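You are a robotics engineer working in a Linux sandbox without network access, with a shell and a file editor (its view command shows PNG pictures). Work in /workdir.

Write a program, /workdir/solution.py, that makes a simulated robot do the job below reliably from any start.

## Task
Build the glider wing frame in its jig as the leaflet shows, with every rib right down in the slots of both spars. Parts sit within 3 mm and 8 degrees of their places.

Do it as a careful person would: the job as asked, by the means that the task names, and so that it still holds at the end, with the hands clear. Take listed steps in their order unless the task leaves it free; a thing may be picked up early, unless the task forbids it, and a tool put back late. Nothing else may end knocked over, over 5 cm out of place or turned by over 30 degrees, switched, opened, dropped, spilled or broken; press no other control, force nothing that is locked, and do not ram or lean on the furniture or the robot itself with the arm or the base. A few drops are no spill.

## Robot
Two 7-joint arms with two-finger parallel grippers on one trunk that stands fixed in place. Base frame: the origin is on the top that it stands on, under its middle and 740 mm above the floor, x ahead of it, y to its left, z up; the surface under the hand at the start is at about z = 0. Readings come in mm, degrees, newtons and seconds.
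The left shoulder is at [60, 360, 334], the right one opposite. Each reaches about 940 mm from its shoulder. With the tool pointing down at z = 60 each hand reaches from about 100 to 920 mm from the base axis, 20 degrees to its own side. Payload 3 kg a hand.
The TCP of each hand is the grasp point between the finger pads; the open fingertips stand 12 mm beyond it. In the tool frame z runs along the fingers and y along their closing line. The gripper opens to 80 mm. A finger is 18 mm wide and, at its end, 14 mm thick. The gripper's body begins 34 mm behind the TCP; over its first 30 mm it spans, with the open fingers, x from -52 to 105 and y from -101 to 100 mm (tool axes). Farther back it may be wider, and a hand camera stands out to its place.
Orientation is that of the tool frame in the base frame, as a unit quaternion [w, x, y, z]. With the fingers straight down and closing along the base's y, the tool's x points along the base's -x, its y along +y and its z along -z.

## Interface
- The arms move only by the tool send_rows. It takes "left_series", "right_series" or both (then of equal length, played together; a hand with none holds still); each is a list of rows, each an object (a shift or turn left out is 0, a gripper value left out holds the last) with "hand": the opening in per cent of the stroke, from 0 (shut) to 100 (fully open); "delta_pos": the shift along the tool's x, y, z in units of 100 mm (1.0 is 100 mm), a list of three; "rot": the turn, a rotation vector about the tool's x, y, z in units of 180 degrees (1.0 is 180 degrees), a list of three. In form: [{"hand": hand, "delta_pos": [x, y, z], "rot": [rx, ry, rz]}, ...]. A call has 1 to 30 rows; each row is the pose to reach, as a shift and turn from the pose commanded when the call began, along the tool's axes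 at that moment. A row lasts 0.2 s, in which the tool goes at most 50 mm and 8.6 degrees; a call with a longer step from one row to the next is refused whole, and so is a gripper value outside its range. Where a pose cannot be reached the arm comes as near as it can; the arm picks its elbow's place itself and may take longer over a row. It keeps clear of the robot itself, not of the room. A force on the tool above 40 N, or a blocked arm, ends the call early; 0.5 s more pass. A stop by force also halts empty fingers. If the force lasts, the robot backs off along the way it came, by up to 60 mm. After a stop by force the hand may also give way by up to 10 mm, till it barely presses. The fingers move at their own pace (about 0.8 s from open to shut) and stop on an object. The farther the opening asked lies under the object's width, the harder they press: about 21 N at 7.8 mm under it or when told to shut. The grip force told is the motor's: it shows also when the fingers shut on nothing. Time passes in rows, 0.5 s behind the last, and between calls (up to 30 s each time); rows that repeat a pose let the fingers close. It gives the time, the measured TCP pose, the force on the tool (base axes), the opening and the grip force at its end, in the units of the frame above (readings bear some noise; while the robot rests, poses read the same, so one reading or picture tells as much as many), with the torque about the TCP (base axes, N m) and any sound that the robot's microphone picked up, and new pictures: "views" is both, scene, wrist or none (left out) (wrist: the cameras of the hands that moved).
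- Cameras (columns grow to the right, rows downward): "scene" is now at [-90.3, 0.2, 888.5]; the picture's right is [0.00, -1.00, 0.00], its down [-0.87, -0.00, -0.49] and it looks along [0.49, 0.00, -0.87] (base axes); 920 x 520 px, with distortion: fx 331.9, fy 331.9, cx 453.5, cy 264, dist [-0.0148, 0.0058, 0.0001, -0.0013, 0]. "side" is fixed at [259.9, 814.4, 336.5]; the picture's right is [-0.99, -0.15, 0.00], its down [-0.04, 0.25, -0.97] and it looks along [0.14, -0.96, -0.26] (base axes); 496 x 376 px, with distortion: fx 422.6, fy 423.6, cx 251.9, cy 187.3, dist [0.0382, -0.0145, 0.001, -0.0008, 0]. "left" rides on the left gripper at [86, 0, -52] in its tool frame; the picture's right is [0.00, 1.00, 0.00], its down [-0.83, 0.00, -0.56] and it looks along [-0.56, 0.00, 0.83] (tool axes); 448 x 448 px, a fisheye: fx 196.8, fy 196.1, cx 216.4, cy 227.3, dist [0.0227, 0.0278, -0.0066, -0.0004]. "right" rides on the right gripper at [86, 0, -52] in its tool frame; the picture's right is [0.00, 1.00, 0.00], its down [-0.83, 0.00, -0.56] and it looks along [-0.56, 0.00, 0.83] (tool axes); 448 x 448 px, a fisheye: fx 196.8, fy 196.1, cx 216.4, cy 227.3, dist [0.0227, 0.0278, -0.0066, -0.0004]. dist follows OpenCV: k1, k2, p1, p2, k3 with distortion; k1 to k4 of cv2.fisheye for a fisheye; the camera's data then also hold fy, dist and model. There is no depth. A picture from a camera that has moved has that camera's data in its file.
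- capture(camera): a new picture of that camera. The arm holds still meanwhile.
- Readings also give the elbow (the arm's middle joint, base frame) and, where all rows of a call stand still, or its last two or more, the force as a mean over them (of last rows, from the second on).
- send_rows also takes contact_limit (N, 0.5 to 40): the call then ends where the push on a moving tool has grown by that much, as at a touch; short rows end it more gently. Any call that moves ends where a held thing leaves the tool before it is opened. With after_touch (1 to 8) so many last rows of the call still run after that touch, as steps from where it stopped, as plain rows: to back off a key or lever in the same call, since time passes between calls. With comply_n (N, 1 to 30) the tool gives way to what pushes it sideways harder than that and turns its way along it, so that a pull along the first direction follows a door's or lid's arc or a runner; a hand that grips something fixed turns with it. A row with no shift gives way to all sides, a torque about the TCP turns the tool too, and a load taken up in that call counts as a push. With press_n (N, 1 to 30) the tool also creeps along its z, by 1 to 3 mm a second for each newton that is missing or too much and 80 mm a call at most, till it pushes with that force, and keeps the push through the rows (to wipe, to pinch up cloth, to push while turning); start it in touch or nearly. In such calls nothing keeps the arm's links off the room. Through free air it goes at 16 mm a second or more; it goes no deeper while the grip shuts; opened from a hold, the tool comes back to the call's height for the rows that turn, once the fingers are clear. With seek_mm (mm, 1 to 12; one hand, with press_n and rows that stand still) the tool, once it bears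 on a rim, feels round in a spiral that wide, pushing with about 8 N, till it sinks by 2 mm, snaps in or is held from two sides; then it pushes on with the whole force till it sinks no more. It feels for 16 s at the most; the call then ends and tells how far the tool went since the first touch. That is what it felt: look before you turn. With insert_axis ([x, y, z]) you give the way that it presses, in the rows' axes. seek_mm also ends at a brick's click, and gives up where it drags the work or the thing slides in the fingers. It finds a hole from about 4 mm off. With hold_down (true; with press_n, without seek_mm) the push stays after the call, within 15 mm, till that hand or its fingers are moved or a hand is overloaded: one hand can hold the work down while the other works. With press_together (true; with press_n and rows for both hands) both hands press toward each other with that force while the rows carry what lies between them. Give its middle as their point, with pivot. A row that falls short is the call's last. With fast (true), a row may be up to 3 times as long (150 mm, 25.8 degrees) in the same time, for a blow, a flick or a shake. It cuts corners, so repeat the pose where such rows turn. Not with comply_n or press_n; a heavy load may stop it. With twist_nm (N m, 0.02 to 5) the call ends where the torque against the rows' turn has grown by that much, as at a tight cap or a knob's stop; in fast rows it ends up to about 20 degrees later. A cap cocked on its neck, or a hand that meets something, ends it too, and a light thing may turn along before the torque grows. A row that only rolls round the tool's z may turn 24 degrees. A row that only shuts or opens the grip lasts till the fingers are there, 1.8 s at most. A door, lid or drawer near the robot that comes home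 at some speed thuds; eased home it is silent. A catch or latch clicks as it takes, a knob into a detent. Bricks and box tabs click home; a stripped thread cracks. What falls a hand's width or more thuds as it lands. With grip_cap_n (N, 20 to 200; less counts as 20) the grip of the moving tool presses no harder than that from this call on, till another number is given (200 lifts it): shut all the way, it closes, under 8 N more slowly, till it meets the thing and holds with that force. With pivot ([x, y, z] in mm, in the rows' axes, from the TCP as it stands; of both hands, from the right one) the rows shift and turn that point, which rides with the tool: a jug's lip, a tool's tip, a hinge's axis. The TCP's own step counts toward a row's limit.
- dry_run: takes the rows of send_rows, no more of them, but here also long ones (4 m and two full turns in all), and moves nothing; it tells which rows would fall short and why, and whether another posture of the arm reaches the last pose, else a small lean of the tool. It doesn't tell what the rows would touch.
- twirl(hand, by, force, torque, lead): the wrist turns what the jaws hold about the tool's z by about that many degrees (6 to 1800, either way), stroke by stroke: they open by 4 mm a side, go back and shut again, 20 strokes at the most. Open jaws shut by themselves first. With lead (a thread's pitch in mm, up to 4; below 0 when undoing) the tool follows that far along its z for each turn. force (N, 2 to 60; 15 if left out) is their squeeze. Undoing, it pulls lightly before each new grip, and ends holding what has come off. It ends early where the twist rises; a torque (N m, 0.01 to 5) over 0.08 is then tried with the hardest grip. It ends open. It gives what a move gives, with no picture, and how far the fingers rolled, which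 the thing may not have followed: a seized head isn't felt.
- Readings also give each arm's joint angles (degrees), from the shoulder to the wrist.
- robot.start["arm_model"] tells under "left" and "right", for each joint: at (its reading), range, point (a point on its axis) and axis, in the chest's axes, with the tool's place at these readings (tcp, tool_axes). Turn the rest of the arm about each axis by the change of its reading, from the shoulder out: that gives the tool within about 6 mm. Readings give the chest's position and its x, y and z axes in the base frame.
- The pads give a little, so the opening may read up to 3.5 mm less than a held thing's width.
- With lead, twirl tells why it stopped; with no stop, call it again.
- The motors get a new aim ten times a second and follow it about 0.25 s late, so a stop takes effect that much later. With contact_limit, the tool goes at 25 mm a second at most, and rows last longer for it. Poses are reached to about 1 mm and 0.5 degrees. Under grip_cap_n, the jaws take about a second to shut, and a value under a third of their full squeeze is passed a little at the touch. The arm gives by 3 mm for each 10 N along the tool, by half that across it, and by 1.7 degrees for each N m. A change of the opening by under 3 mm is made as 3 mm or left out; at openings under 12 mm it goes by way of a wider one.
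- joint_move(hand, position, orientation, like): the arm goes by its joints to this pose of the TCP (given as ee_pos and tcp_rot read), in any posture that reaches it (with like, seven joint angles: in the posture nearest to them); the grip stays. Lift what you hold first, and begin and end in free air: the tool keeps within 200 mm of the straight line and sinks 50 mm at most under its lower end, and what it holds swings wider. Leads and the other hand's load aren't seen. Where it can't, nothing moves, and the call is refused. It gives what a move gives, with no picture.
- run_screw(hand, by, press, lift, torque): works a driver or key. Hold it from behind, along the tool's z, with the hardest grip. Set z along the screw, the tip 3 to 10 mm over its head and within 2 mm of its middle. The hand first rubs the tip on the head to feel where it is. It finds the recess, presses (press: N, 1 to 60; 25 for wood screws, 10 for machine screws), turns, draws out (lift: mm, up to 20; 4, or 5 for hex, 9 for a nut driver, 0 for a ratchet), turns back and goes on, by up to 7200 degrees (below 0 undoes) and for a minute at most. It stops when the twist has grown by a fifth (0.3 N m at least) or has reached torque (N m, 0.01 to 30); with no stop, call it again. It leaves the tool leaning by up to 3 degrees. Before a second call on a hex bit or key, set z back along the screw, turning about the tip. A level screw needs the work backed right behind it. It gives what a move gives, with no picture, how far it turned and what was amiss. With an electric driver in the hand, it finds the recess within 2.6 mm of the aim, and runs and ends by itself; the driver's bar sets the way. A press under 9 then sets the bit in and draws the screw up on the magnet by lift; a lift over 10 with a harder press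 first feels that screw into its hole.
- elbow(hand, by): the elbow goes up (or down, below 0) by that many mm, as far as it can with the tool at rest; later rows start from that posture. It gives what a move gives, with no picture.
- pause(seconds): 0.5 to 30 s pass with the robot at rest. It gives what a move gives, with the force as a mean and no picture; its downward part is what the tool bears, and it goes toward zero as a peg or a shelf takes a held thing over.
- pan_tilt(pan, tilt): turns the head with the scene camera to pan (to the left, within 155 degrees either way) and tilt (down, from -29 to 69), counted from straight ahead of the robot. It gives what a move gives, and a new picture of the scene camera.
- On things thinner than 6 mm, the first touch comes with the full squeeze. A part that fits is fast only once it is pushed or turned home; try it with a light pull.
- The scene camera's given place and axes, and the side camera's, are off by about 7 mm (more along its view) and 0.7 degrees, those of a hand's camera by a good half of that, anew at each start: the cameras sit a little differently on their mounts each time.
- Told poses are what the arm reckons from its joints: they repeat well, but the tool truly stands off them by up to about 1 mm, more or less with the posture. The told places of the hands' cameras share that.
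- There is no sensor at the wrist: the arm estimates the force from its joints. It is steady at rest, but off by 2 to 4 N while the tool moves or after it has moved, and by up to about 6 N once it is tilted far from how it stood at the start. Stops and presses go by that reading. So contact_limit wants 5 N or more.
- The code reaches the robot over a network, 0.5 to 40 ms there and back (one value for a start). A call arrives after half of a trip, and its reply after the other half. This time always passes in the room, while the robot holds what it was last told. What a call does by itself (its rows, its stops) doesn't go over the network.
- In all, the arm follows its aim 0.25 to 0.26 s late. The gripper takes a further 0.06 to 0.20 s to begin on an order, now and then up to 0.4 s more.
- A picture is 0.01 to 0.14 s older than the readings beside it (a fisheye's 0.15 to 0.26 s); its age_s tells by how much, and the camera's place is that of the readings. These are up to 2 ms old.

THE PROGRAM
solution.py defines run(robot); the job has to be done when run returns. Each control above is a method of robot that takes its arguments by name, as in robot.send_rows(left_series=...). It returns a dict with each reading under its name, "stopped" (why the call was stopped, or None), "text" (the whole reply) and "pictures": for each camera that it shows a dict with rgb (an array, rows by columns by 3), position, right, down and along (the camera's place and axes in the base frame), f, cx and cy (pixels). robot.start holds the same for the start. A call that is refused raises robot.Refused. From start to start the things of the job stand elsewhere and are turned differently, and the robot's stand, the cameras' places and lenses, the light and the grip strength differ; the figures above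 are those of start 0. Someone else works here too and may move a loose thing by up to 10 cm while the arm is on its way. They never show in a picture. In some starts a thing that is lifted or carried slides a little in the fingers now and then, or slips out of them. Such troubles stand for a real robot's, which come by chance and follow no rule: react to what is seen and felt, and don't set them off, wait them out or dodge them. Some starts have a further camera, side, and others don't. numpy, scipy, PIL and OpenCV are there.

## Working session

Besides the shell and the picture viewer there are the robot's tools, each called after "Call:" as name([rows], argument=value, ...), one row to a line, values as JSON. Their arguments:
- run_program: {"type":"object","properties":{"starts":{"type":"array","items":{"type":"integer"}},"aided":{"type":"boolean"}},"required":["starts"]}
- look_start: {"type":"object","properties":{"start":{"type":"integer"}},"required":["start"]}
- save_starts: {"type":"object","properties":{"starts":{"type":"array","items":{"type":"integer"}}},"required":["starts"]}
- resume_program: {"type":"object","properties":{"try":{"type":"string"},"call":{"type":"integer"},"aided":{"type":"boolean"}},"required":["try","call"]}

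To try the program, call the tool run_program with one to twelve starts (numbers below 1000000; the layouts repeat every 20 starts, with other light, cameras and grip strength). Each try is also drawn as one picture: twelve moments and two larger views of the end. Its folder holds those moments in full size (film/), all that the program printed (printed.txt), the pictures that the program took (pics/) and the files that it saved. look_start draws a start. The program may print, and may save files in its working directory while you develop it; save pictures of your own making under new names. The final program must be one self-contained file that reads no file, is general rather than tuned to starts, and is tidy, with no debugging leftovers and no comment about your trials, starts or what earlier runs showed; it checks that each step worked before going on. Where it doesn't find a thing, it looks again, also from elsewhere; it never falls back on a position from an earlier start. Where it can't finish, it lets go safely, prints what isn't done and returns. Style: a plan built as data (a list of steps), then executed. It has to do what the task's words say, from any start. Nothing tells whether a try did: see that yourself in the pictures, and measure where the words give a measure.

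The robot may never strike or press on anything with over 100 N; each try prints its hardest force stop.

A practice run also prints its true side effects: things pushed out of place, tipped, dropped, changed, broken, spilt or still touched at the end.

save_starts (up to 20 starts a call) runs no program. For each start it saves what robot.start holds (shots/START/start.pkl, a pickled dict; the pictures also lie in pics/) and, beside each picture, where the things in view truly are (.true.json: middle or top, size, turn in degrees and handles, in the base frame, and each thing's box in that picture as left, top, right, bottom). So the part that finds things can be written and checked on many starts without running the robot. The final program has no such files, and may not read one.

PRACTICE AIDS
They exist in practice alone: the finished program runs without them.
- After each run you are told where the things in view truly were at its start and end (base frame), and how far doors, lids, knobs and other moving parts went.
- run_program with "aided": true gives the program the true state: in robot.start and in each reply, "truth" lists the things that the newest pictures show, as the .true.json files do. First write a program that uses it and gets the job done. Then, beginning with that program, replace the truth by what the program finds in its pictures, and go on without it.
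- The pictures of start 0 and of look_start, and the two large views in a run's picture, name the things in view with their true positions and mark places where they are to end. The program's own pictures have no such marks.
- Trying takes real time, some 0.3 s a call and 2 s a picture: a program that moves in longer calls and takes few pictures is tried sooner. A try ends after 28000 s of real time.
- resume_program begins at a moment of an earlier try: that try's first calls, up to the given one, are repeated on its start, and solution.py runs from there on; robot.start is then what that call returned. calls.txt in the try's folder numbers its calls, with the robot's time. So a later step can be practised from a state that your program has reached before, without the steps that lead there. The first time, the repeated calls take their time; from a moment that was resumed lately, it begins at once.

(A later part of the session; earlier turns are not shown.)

View /workdir/z.png

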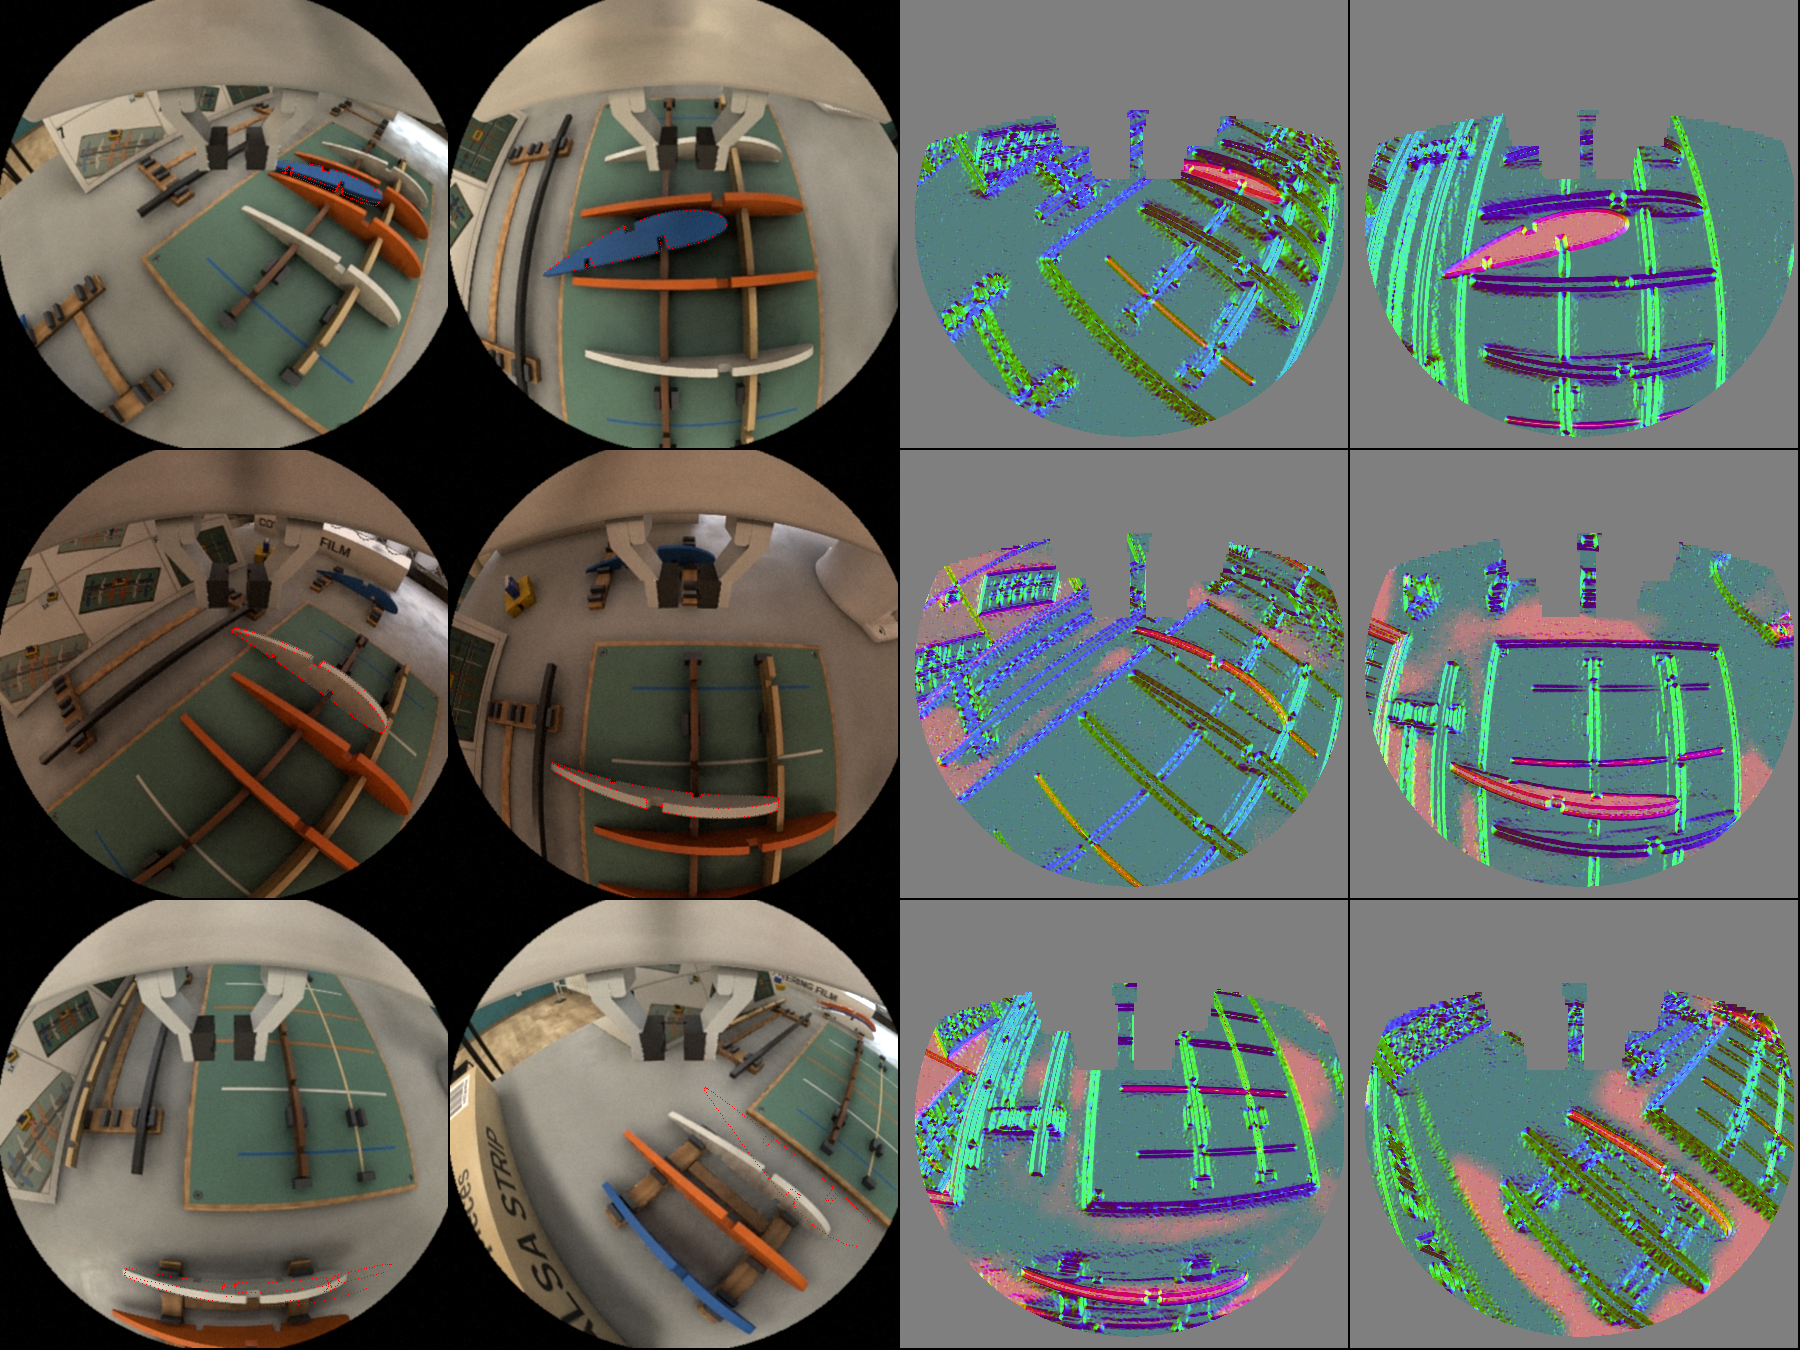

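```bash
cd /workdir && ls src dev && wc -l src/* && cat src/a_geometry.py src/b_vision.py
```

```text
dev:
base.py
cal0.py
cc.py
colstat.py
core.py
dv.py
e20.py
e24.py
e28.py
fake.py
he0L.pkl
he0left.pkl
he0right.pkl
lib0.py
lib1.py
log.py
mk.py
o_data.py
o_deep.py
o_hand.py
o_slide.py
prof.py
prof2.py
res.py
t1.py
t10.py
t11.py
t12.py
t13.py
t14.py
t15.py
t16.py
t17.py
t18.py
t19.py
t2.py
t20.py
t21.py
t22.py
t23.py
t24.py
t3.py
t4.py
t5.py
t6.py
t7.py
t8.py
t9.py
t_find.py
t_sad.py
tr.py
viz.py
vz.py
x1.py
xp.py

src:
a_geometry.py
b_vision.py
c_kit.py
d_arm.py
e_bench.py
f_plan.py
  188 src/a_geometry.py
  295 src/b_vision.py
  156 src/c_kit.py
  149 src/d_arm.py
  510 src/e_bench.py
   51 src/f_plan.py
 1349 total
import copy
import itertools
from dataclasses import dataclass

import cv2
import numpy as np
from scipy.ndimage import gaussian_filter1d
from scipy.optimize import least_squares
from scipy.spatial import ConvexHull
from scipy.spatial.transform import Rotation
from scipy.stats import qmc

# ---------------------------------------------------------------- geometry (mm, degrees)

X, Y, Z = np.eye(3)


def turn(axis, degrees):
    return Rotation.from_rotvec(np.radians(degrees) * np.asarray(axis, float)).as_matrix()


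def unit(v):
    return v / (np.linalg.norm(v, axis=-1, keepdims=True) + 1e-12)


def dot(a, b):
    return np.einsum('...i,...i', a, b)


def ramp(value, low, high):
    return np.clip((value - low) / (high - low), 0, 1)


class Pose:
    """A rigid motion: first the turn R, then the shift p."""

    def __init__(self, p=(0, 0, 0), R=np.eye(3)):
        self.p, self.R = np.array(p, float), np.array(R, float)

    def __call__(self, points):
        return np.asarray(points, float) @ self.R.T + self.p

    def __mul__(self, other):
        return Pose(self(other.p), self.R @ other.R)

    def inv(self):
        return Pose(-self.R.T @ self.p, self.R.T)

    def shifted(self, by):
        return Pose(self.p + by, self.R)

    def nudged(self, step):
        """Moved along and about its own axes: three shifts, three turns."""
        return self * Pose(step[:3], Rotation.from_rotvec(np.radians(step[3:6])).as_matrix())

    def to(self, other):
        """The step for nudged() that leads to the other pose."""
        d = self.inv() * other
        return np.r_[d.p, np.degrees(Rotation.from_matrix(d.R).as_rotvec())]

    def off(self, other):
        """Distance and angle to the other pose."""
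        return np.linalg.norm(self.to(other).reshape(2, 3), axis=1)

    @property
    def yaw(self):
        return float(np.degrees(np.arctan2(self.R[1, 0], self.R[0, 0])))


class Prism:
    """An outline in its frame's x-z plane (counter-clockwise), drawn out along y from y0 to y1."""

    def __init__(self, outline, y0, y1, frame=Pose()):
        self.outline, self.frame = np.array(outline, float), frame
        self.low = np.insert(self.outline.min(0), 1, y0)
        self.high = np.insert(self.outline.max(0), 1, y1)
        self.hull = ConvexHull(self.outline).equations
        self.mask = np.zeros(np.ceil((self.high - self.low)[::-2] * 4 + 9).astype(int), np.uint8)
        cv2.fillPoly(self.mask, [np.round((self.outline - self.low[::2] + 1) * 64).astype(np.int32)], 1, shift=4)
        self.mask = cv2.erode(self.mask, np.ones((3, 3), np.uint8))

    def blocks(self, start, end):
        """Which of the sight lines from the points start to the point end pass through it."""
        way = np.where(np.abs(end - start) < 1e-6, 1e-6, end - start)
        a, b = (self.low + 0.2 - start) / way, (self.high - 0.2 - start) / way
        enter, leave = np.minimum(a, b).max(1).clip(0), np.maximum(a, b).min(1).clip(None, 1)
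        hit = enter < leave
        if hit.any():
            t = enter[hit, None] + (leave - enter)[hit, None] * np.linspace(0, 1, 24)
            inside = start[hit, None] + way[hit, None] * t[..., None]
            cell = np.round((inside - self.low + 1) * 4).astype(int)
            hit[hit] = self.mask[cell[..., 2], cell[..., 0]].any(1)
        return hit

    def edges(self, spacing):
        """Rows of a point on an edge, the edge's direction and the normals of its two faces; and a weight for each row.

        A long straight edge weighs no more than one of 16 points.
        """
        corners = np.insert(self.outline, 1, 0, axis=1)
        sides = np.roll(corners, -1, 0) - corners
        normals = np.cross(Y, unit(sides))
        y0, y1 = self.low[1], self.high[1]
        edges = []
        for corner, side, normal, before in zip(corners, sides, normals, np.roll(normals, 1, 0)):
            n = int(round(np.linalg.norm(side) / spacing))
            edges += [[(corner + (i + 0.5) / n * side + y * Y, unit(side), normal, s * Y) for i in range(n)] for y, s in ((y0, -1), (y1, 1))]
            n = max(int(12.5 / spacing), int(round((y1 - y0) / spacing)), 1)
            edges.append([(corner + y * Y, Y, normal, before) for y in np.linspace(y0, y1, n + 2)[1:-1]])
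        rows = np.array([row for edge in edges for row in edge]) @ self.frame.R.T
        rows[:, 0] += self.frame.p
        return rows, [min(1, 16 / len(edge)) for edge in edges for _ in edge]

    def skin(self, spacing):
        """Points spread evenly over the surface, and the normals there."""
        def spread(width, height):
            return qmc.Halton(2, scramble=False).random(int(width * height / spacing**2)) * (width, height)

        size, corners = self.high - self.low, np.insert(np.r_[self.outline, self.outline[:1]], 1, 0, axis=1)
        sides = np.diff(corners, axis=0)
        begins = np.r_[0, np.cumsum(np.linalg.norm(sides, axis=1))]
        rows = [((self.low[0] + x, y, self.low[2] + z), s * Y) for x, z in spread(*size[::2]) if self.mask[int(4 * z + 4.5), int(4 * x + 4.5)]
                for y, s in ((self.low[1], -1), (self.high[1], 1))]
        for way, y in spread(begins[-1], size[1]):
            n = np.searchsorted(begins, way, side='right') - 1
            rows.append((corners[n] + (way - begins[n]) * unit(sides[n]) + (self.low[1] + y) * Y, np.cross(Y, unit(sides[n]))))
        points, normals = np.array(rows).transpose(1, 0, 2)
        return self.frame(points), normals @ self.frame.R.T


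def box(x0, x1, y0, y1, z0, z1, frame=Pose()):
    return Prism([(x0, z0), (x1, z0), (x1, z1), (x0, z1)], y0, y1, frame)


class Shape:
    """A body made of prisms, with points along its edges."""

    def __init__(self, *prisms, spacing=2.5):
        self.prisms = prisms
        rows, self.weight = map(np.concatenate, zip(*[prism.edges(spacing) for prism in prisms]))
        self.points, self.along, self.face_a, self.face_b = rows.transpose(1, 0, 2)

    def lengthwise(self):
        """The shape for a view along it: edges that run with the view, close to its middle, do not count."""
        shape = copy.copy(self)
        shape.weight = self.weight * ((np.abs(self.along[:, 1]) > 0.9) | (np.abs(self.points[:, 1]) > 10))
        return shape


def joined(bodies):
    """One shape made of the bodies, a list of (shape, pose)."""
    return Shape(*[Prism(p.outline, p.low[1], p.high[1], pose * p.frame) for shape, pose in bodies for p in shape.prisms])


def hidden(points, eye, bodies):
    """Which points are hidden from the eye by the bodies."""
    out = np.zeros(len(points), bool)
    for shape, pose in bodies:
        for prism in shape.prisms:
            back = (pose * prism.frame).inv()
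            out |= prism.blocks(back(points), back(eye))
    return out


def clearance(points, bodies):
    """About the least distance from the points to the hulls of the bodies' prisms; below 0 where they overlap."""
    least = np.inf
    for shape, pose in bodies:
        for prism in shape.prisms:
            local = (pose * prism.frame).inv()(points)
            beyond = np.maximum(prism.low - local, local - prism.high)
            to_box = np.linalg.norm(beyond.clip(0), axis=1) + beyond.max(1).clip(None, 0)
            if to_box.min() < least:
                least = min(least, np.maximum(to_box, (local[:, ::2] @ prism.hull[:, :2].T + prism.hull[:, 2]).max(1)).min())
    return least


def between(start, end, pace, turn_pace):
    """Evenly spaced poses from start (left out) to end, at most pace and turn_pace apart."""
    step = start.to(end)
    count = int(np.ceil(max(*(start.off(end) / (pace, turn_pace)), 1)))
    return [start.nudged(step * (n + 1) / count) for n in range(count)]


def path(start, goals, pace, turn_pace):
    return [pose for a, b in zip((start, *goals), goals) for pose in between(a, b, pace, turn_pace)]


# ---------------------------------------------------------------- vision


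@dataclass(frozen=True)
class Paint:
    """A colour: its tint under white light, and its brightness against the surroundings."""
    tint: tuple
    leeway: float
    darkest: float = 0.0
    brightest: float = 99.0


class View:
    """A picture in linear light, with its lens and the camera's pose (axes: right, down, along)."""

    def __init__(self, picture):
        self.pose = Pose(picture['position'], np.c_[picture['right'], picture['down'], picture['along']])
        self.focal = np.array([picture['f'], picture.get('fy', picture['f'])])
        self.centre = np.array([picture['cx'], picture['cy']])
        self.dist = np.asarray(picture['dist'], float)
        self.fisheye = picture.get('model') == 'fisheye'
        self.rgb = np.asarray(picture['rgb'], np.uint8)
        self.light = cv2.GaussianBlur((self.rgb.astype(np.float32) / 255) ** 2.2, (0, 0), 0.7) + 5e-4
        self.covers = []

    def project(self, points):
        x, y, z = np.moveaxis(self.pose.inv()(points), -1, 0)
        k = self.dist
        if self.fisheye:
            r = np.hypot(x, y) + 1e-9
            t = np.minimum(np.arctan2(r, z), 1.6)
            s = t * (1 + t**2 * (k[0] + t**2 * (k[1] + t**2 * (k[2] + t**2 * k[3])))) / r
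            u, v = x * s, y * s
        else:
            x, y = (np.clip(c / np.maximum(z, 1.0), -2, 2) for c in (x, y))
            r2 = x * x + y * y
            s = 1 + r2 * (k[0] + r2 * (k[1] + r2 * k[4]))
            u = x * s + 2 * k[2] * x * y + k[3] * (r2 + 2 * x * x)
            v = y * s + k[2] * (r2 + 2 * y * y) + 2 * k[3] * x * y
        return np.stack([u, v], -1) * self.focal + self.centre

    def inside(self, pixels):
        height, width = self.rgb.shape[:2]
        ok = (pixels > 3).all(-1) & (pixels < (width - 4, height - 4)).all(-1)
        return ok & (np.linalg.norm(pixels - self.centre, axis=-1) < (1.1 if self.fisheye else 2) * self.focal[0])

    def shows(self, points, bodies):
        """Which points are in the picture and hidden neither by the hand nor by the bodies."""
        ok = self.inside(self.project(points))
        ok[ok] = ~hidden(points[ok], self.pose.p, self.covers + bodies)
        return ok

    def read(self, pixels, image):
        """The image's values at these pixels, in the pixels' shape."""
        flat = pixels.reshape(-1, 2).astype(np.float32)
        grid = np.resize(flat, (len(flat) // 1024 + 1, 1024, 2))
        values = cv2.remap(image, grid, None, cv2.INTER_LINEAR, borderMode=cv2.BORDER_REPLICATE)
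        return values.reshape(grid.shape[0] * 1024, -1)[:len(flat)].reshape(pixels.shape[:-1] + image.shape[2:])

    def likeness(self, paint):
        """An image, 0 to 1, of how much each pixel looks like the paint."""
        level = self.light.mean(2)
        tint = self.light / level[..., None]
        greyish = (np.ptp(tint, axis=2) < 0.8) & (tint[..., 1] < 1.1) & (level > 0.01) & (level < 0.8)
        tint = tint / np.median(tint[greyish], axis=0)
        tint = tint / tint.mean(2, keepdims=True) - 1
        wanted = np.array(paint.tint) - 1
        strength = np.clip(tint @ wanted / (wanted @ wanted + 1e-6), 0.65, 1.5)
        miss = np.linalg.norm(tint - strength[..., None] * wanted, axis=2)
        window = 2 * int(70 * self.focal[0] / max(self.pose.p[2] * 1.2, 100)) + 1
        around = cv2.medianBlur((255 * level.clip(0, 1) ** (1 / 2.2)).astype(np.uint8), window)
        contrast = level / ((around / 255) ** 2.2 + 1e-3)
        lit = ramp(contrast, 0.7 * paint.darkest, paint.darkest + 1e-3) * ramp(-contrast, -1.8 * paint.brightest, -paint.brightest)
        return (lit * np.exp(-((miss / paint.leeway) ** 2))).astype(np.float32)

    def uncovered(self, bodies):
        """An image that is 0 where the hand or the bodies are, and 1 elsewhere."""
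        height, width = self.rgb.shape[:2]
        pixels = np.stack(np.meshgrid(np.arange(1.0, width + 1, 3), np.arange(1.0, height + 1, 3)), -1)
        lens = cv2.fisheye if self.fisheye else cv2
        rays = lens.undistortPoints(((pixels - self.centre) / self.focal).reshape(-1, 1, 2), np.eye(3), self.dist)[:, 0]
        far = self.pose(2000 * unit(np.c_[rays, np.ones(len(rays))]))
        free = ~hidden(far, self.pose.p, self.covers + bodies).reshape(pixels.shape[:2])
        return cv2.erode(free.repeat(3, 0).repeat(3, 1)[:height, :width].astype(np.uint8), np.ones((3, 3), np.uint8))

    def evidence(self, paint, bodies):
        """An image of three layers, all 0 on the bodies: for or against the paint, and twice the direction of edges as cosine and sine."""
        light = 116 * self.light / (cv2.GaussianBlur(self.light.mean(2), (0, 0), 4)[..., None] + 0.004) ** 0.55
        down, right = np.gradient(light, axis=(0, 1))
        double = ((right + 1j * down) ** 2).sum(2)
        double *= ramp(np.abs(double) ** 0.5, 1.5, 5) / (np.abs(double) + 1e-6)
        shown = self.uncovered(bodies) * self.inside(np.indices(double.shape[::-1]).T)
        return (np.dstack([self.likeness(paint) - 0.35, double.real, double.imag]) * shown[..., None]).astype(np.float32)


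def sweep(views, paint, probes, others, centre, span, cell, yaws, lifts=(0,)):
    """Slides a pattern of probes (x, y, z, weight) over the table, within span of the centre.

    Returns the peaks, best first, as (score, pose).
    """
    images = [view.likeness(paint) * view.uncovered(others) for view in views]
    n, margin = int(span / cell), int(np.hypot(*probes[:, :2].T).max() / cell) + 2
    ticks = cell * np.arange(-n - margin, n + margin + 1)
    ground = np.stack(np.meshgrid(centre[0] + ticks, centre[1] + ticks, [0.0], indexing='ij'), -1)[:, :, 0]
    layers = {}

    def layer(z):
        if z not in layers:
            pixels = [view.project(ground + z * Z) for view in views]
            inside = [view.inside(p) for view, p in zip(views, pixels)]
            total = sum(view.read(p, image) * ok for view, p, image, ok in zip(views, pixels, images, inside))
            layers[z] = (total / np.maximum(sum(inside), 1)).astype(np.float32)
        return layers[z]

    poses = list(itertools.product(lifts, yaws))
    best, which = np.full((2 * n + 1,) * 2, -9, np.float32), np.zeros((2 * n + 1,) * 2, int)
    for number, (lift, yaw) in enumerate(poses):
        score = np.zeros_like(best)
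        cells = np.round(probes[:, :3] @ turn(Z, yaw).T[:, :2] / cell).astype(int) + margin
        for (i, j), (z, weight) in zip(cells, probes[:, 2:]):
            score = cv2.scaleAdd(layer(cell * round((z + lift) / cell))[i:i + 2 * n + 1, j:j + 2 * n + 1], weight, score)
        which[score > best] = number
        best = np.maximum(best, score)
    peaks = np.argwhere((best == cv2.dilate(best, np.ones((9, 9), np.uint8))) & (best > 0.1))
    found = []
    for i, j in sorted(peaks, key=lambda ij: -best[tuple(ij)])[:60]:
        lift, yaw = poses[which[i, j]]
        found.append((float(best[i, j]), Pose(ground[i + margin, j + margin] + lift * Z, turn(Z, yaw))))
    return found


def settle(kind, pose, views, maps, spread, rounds):
    """Draws poses of a part about this one, round by round nearer to those in which it covers its paint and lies on edges.

    maps: what View.evidence() gives for each view. spread: how far each of the six steps, about the part's middle, may be off.
    Returns the merit and the pose.
    """
    draw, mean, scatter = np.random.default_rng(0), np.zeros(6), np.diag(np.square(spread))
    centred, shape, some = pose * Pose(kind.middle), kind.shape, slice(None, None, len(kind.shape.points) // 150 | 1)
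    for _ in range(rounds):
        steps = draw.multivariate_normal(mean, scatter, 150)
        turns = (centred.R @ Rotation.from_rotvec(np.radians(steps[:, 3:])).as_matrix()).transpose(0, 2, 1)
        skin, edge = ((points - kind.middle) @ turns + centred(steps[:, None, :3]) for points in (kind.skin[0], shape.points[some]))
        facing, along, face_a, face_b = (vectors @ turns for vectors in (kind.skin[1], shape.along[some], shape.face_a[some], shape.face_b[some]))
        merit = 0.05 * edge[..., 2].min(1).clip(None, 0)
        for view, evidence in zip(views, maps):
            painted = dot(facing, unit(view.pose.p - skin)).clip(0) * view.read(view.project(skin), evidence)[..., 0]
            a, b = (dot(face, unit(view.pose.p - edge)) > 0 for face in (face_a, face_b))
            pixels = view.project(edge)
            u, v = np.moveaxis(unit(view.project(edge + along) - pixels), -1, 0)
            _, cos, sin = np.moveaxis(view.read(pixels, evidence), -1, 0)
            weight = shape.weight[some] * ((a != b) + 0.3 * (a & b))
            merit += (3 * painted.mean(1) + (weight * ((v * v - u * u) * cos - 2 * u * v * sin)).sum(1) / weight.sum(1)) / len(views)
        best = np.argsort(-merit)[:20]
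        mean, scatter = steps[best].mean(0), 0.7 * np.cov(steps[best].T) + 0.3 * scatter
    return merit[best].mean(), centred.nudged(mean) * Pose(-kind.middle)


def image_normals(view, points, along):
    pixels = view.project(points)
    tangent = unit(view.project(points + 0.2 * along) - pixels)
    return pixels, np.stack([-tangent[..., 1], tangent[..., 0]], -1)


def summit(values, steps, best):
    """Where each row of values peaks, to a fraction of a step, given the index best of its top."""
    left, top, right = (values[np.arange(len(best)), best + i] for i in (-1, 0, 1))
    return steps[best] + 0.5 * (steps[1] - steps[0]) * ((left - right) / (left - 2 * top + right - 1e-9)).clip(-1, 1), top


def profiles(view, pixels, normals, steps):
    """The light along each normal, scaled so that its differences count about as grey levels do."""
    light = view.read(pixels[:, None] + normals[:, None] * steps[:, None], view.light)
    return 116 * light / (light.mean((1, 2), keepdims=True) + 0.004) ** 0.55


def edge_profiles(view, pixels, normals, reach):
    """Offsets (px) along the normals, the change of colour at each, and where that change peaks."""
    steps = np.arange(-reach - 1.0, reach + 1.01, 0.5)
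    light = profiles(view, pixels, normals, steps)
    slope = np.linalg.norm(light[:, 2:] - light[:, :-2], axis=2)
    peaks = np.pad((slope[:, 1:-1] >= slope[:, :-2]) & (slope[:, 1:-1] >= slope[:, 2:]), ((0, 0), (1, 1)))
    return steps[1:-1], slope, peaks


def find_edges(view, pixels, normals, reach):
    """Offset (px) and strength of the best colour edge along each normal."""
    steps, slope, peaks = edge_profiles(view, pixels, normals, reach)
    merit = peaks * np.sqrt(slope) * np.exp(-0.5 * (steps / reach) ** 2)
    offset, strength = summit(slope, steps, merit.argmax(1).clip(1))
    return offset, strength * peaks.any(1)


def find_lines(view, pixels, normals, reach):
    """Offset (px) and strength of the clearest thin line along each normal."""
    steps = np.arange(-reach - 4.0, reach + 4.01, 0.5)
    beside = normals[:, ::-1] * (1, -1)
    light = gaussian_filter1d(np.mean([profiles(view, pixels + s * beside, normals, steps) for s in (-1, 0, 1)], 0), 2, axis=1)
    mid = light[:, 7:-7]
    ridge = np.sqrt(((mid - light[:, :-14]) * (mid - light[:, 14:])).sum(2).clip(0))
    return summit(ridge, steps[7:-7], ridge[:, 1:-1].argmax(1) + 1)


def seen_edges(shape, pose, view, others):
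    """The shape's edge points that the view shows.

    Returns their pixels, their outward normals, how far each of the six steps moves them along these,
    which of them lie on the silhouette, and their weights.
    """
    sight = unit(pose.inv()(view.pose.p) - shape.points)
    a, b = (sight * shape.face_a).sum(1), (sight * shape.face_b).sum(1)
    rim = (a > 0) != (b > 0)
    crease = (np.minimum(a, b) > 0.2) & ((shape.face_a * shape.face_b).sum(1) < 0.6)
    index = np.flatnonzero((rim | crease) & (np.abs((sight * shape.along).sum(1)) < 0.97))
    index = index[view.shows(pose(shape.points[index] + 0.4 * sight[index]), [(shape, pose)] + others)]
    points = shape.points[index]
    pixels, normals = image_normals(view, pose(points), shape.along[index] @ pose.R.T)
    outward = view.project(pose(points + 0.1 * (shape.face_a + shape.face_b)[index])) - pixels
    normals[(normals * outward).sum(1) < 0] *= -1
    slope = [((view.project(pose.nudged(0.01 * e)(points)) - pixels) * normals).sum(1) / 0.01 for e in np.eye(6)]
    return pixels, normals, np.stack(slope, 1), rim[index], shape.weight[index]


def align(shape, paint, pose, views, others, spans, blur=1.0, doubt=0.01):
    """Tries a grid of steps, up to spans either way, for the shape that lies best on edges and round the paint.

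    doubt is what a step to the end of a span costs.
    """
    count = min(41, int(3e4 ** (1 / np.count_nonzero(spans)))) | 1
    steps = np.array(list(itertools.product(*[np.linspace(-span, span, count if span else 1) for span in spans])), np.float32)
    score = -doubt * ((steps / np.maximum(spans, 1e-3)) ** 2).sum(1)
    for view in views:
        pixels, normals, slope, rim, worth = seen_edges(shape, pose, view, others)
        offsets, change, peaks = edge_profiles(view, pixels, normals, 40)
        painted = view.read(pixels[:, None] + normals[:, None] * offsets[:, None], view.likeness(paint))
        enclosed = rim[:, None] * (np.roll(painted, 4, 1) - np.roll(painted, -4, 1))
        merit = gaussian_filter1d(5 * blur * peaks * ramp(change, 2, 8) + 0.5 * enclosed, 2 * blur, axis=1)
        for row, moves in zip(merit * worth[:, None], slope):
            score += np.interp(steps @ moves, offsets, row) / max(worth.sum(), 50)
    return pose.nudged(steps[score.argmax()])


def refine(shape, pose, views, others, freedom, reaches=(3, 2, 2, 1.5, 1.5)):
    """Fits the shape's edges to the views. freedom: how far each of the six steps may be off.

    Returns the pose and the least share of its edges that a view bears out.
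    """
    first, freedom = pose, np.maximum(np.asarray(freedom, float), 1e-3)
    for reach in reaches:
        found = []
        for number, view in enumerate(views):
            pixels, normals, slope, _, worth = seen_edges(shape, pose, view, others)
            found.append((slope, worth, *find_edges(view, pixels, normals, reach), np.full(len(worth), number)))
        slope, worth, offset, strength, view_of = map(np.concatenate, zip(*found))
        step, drift = np.zeros(6), first.to(pose)
        for _ in range(4):
            miss = offset - slope @ step
            weight = worth * ramp(strength, 2, 10) / (1 + (miss / (0.25 * reach)) ** 2) ** 2
            step = np.linalg.solve((slope.T * weight) @ slope + np.diag(freedom**-2), (slope.T * weight) @ offset - drift / freedom**2)
        pose = pose.nudged(step)
    matched = worth * (np.abs(miss) < 0.8) * (strength > 3)
    return pose, min(matched[view_of == n].sum() / max(worth[view_of == n].sum(), 20) for n in range(len(views)))


def fit_lines(lines, pose, views, others, freedom, camera_freedom, reaches):
    """Fits printed lines (points, directions) to the views, and with them the camera's seat on its mount.

    The views' poses are corrected. Returns the pose and the share of the lines that was found.
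    """
    leeway = np.maximum(np.r_[freedom, camera_freedom], 1e-3)
    told = [view.pose for view in views]

    def settle(steps):
        for view, at in zip(views, told):
            view.pose = at.nudged(steps[6:])
        return pose.nudged(steps[:6])

    def misses(steps):
        at = settle(steps)
        return np.concatenate([((view.project(at(points)) - pixels) * normals).sum(1) * weight
                               for view, (points, pixels, normals, weight) in zip(views, found)] + [0.2 * steps / leeway])

    steps = np.zeros(12)
    for reach in reaches:
        at, found = settle(steps), []
        for view in views:
            points, along = (a[view.shows(at(lines[0]), others)] for a in lines)
            pixels, normals = image_normals(view, at(points), along @ at.R.T)
            offset, strength = find_lines(view, pixels, normals, reach)
            found.append((points, pixels + offset[:, None] * normals, normals, ramp(strength, 1, 4)))
        steps = least_squares(misses, steps, x_scale=leeway, loss='cauchy', f_scale=reach / 6, max_nfev=25).x
    matched = (np.abs(misses(steps)[:-12]) < 0.8) & (np.concatenate([f[3] for f in found]) > 0.5)
    return settle(steps), matched.sum() / max(len(matched), 50)
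```

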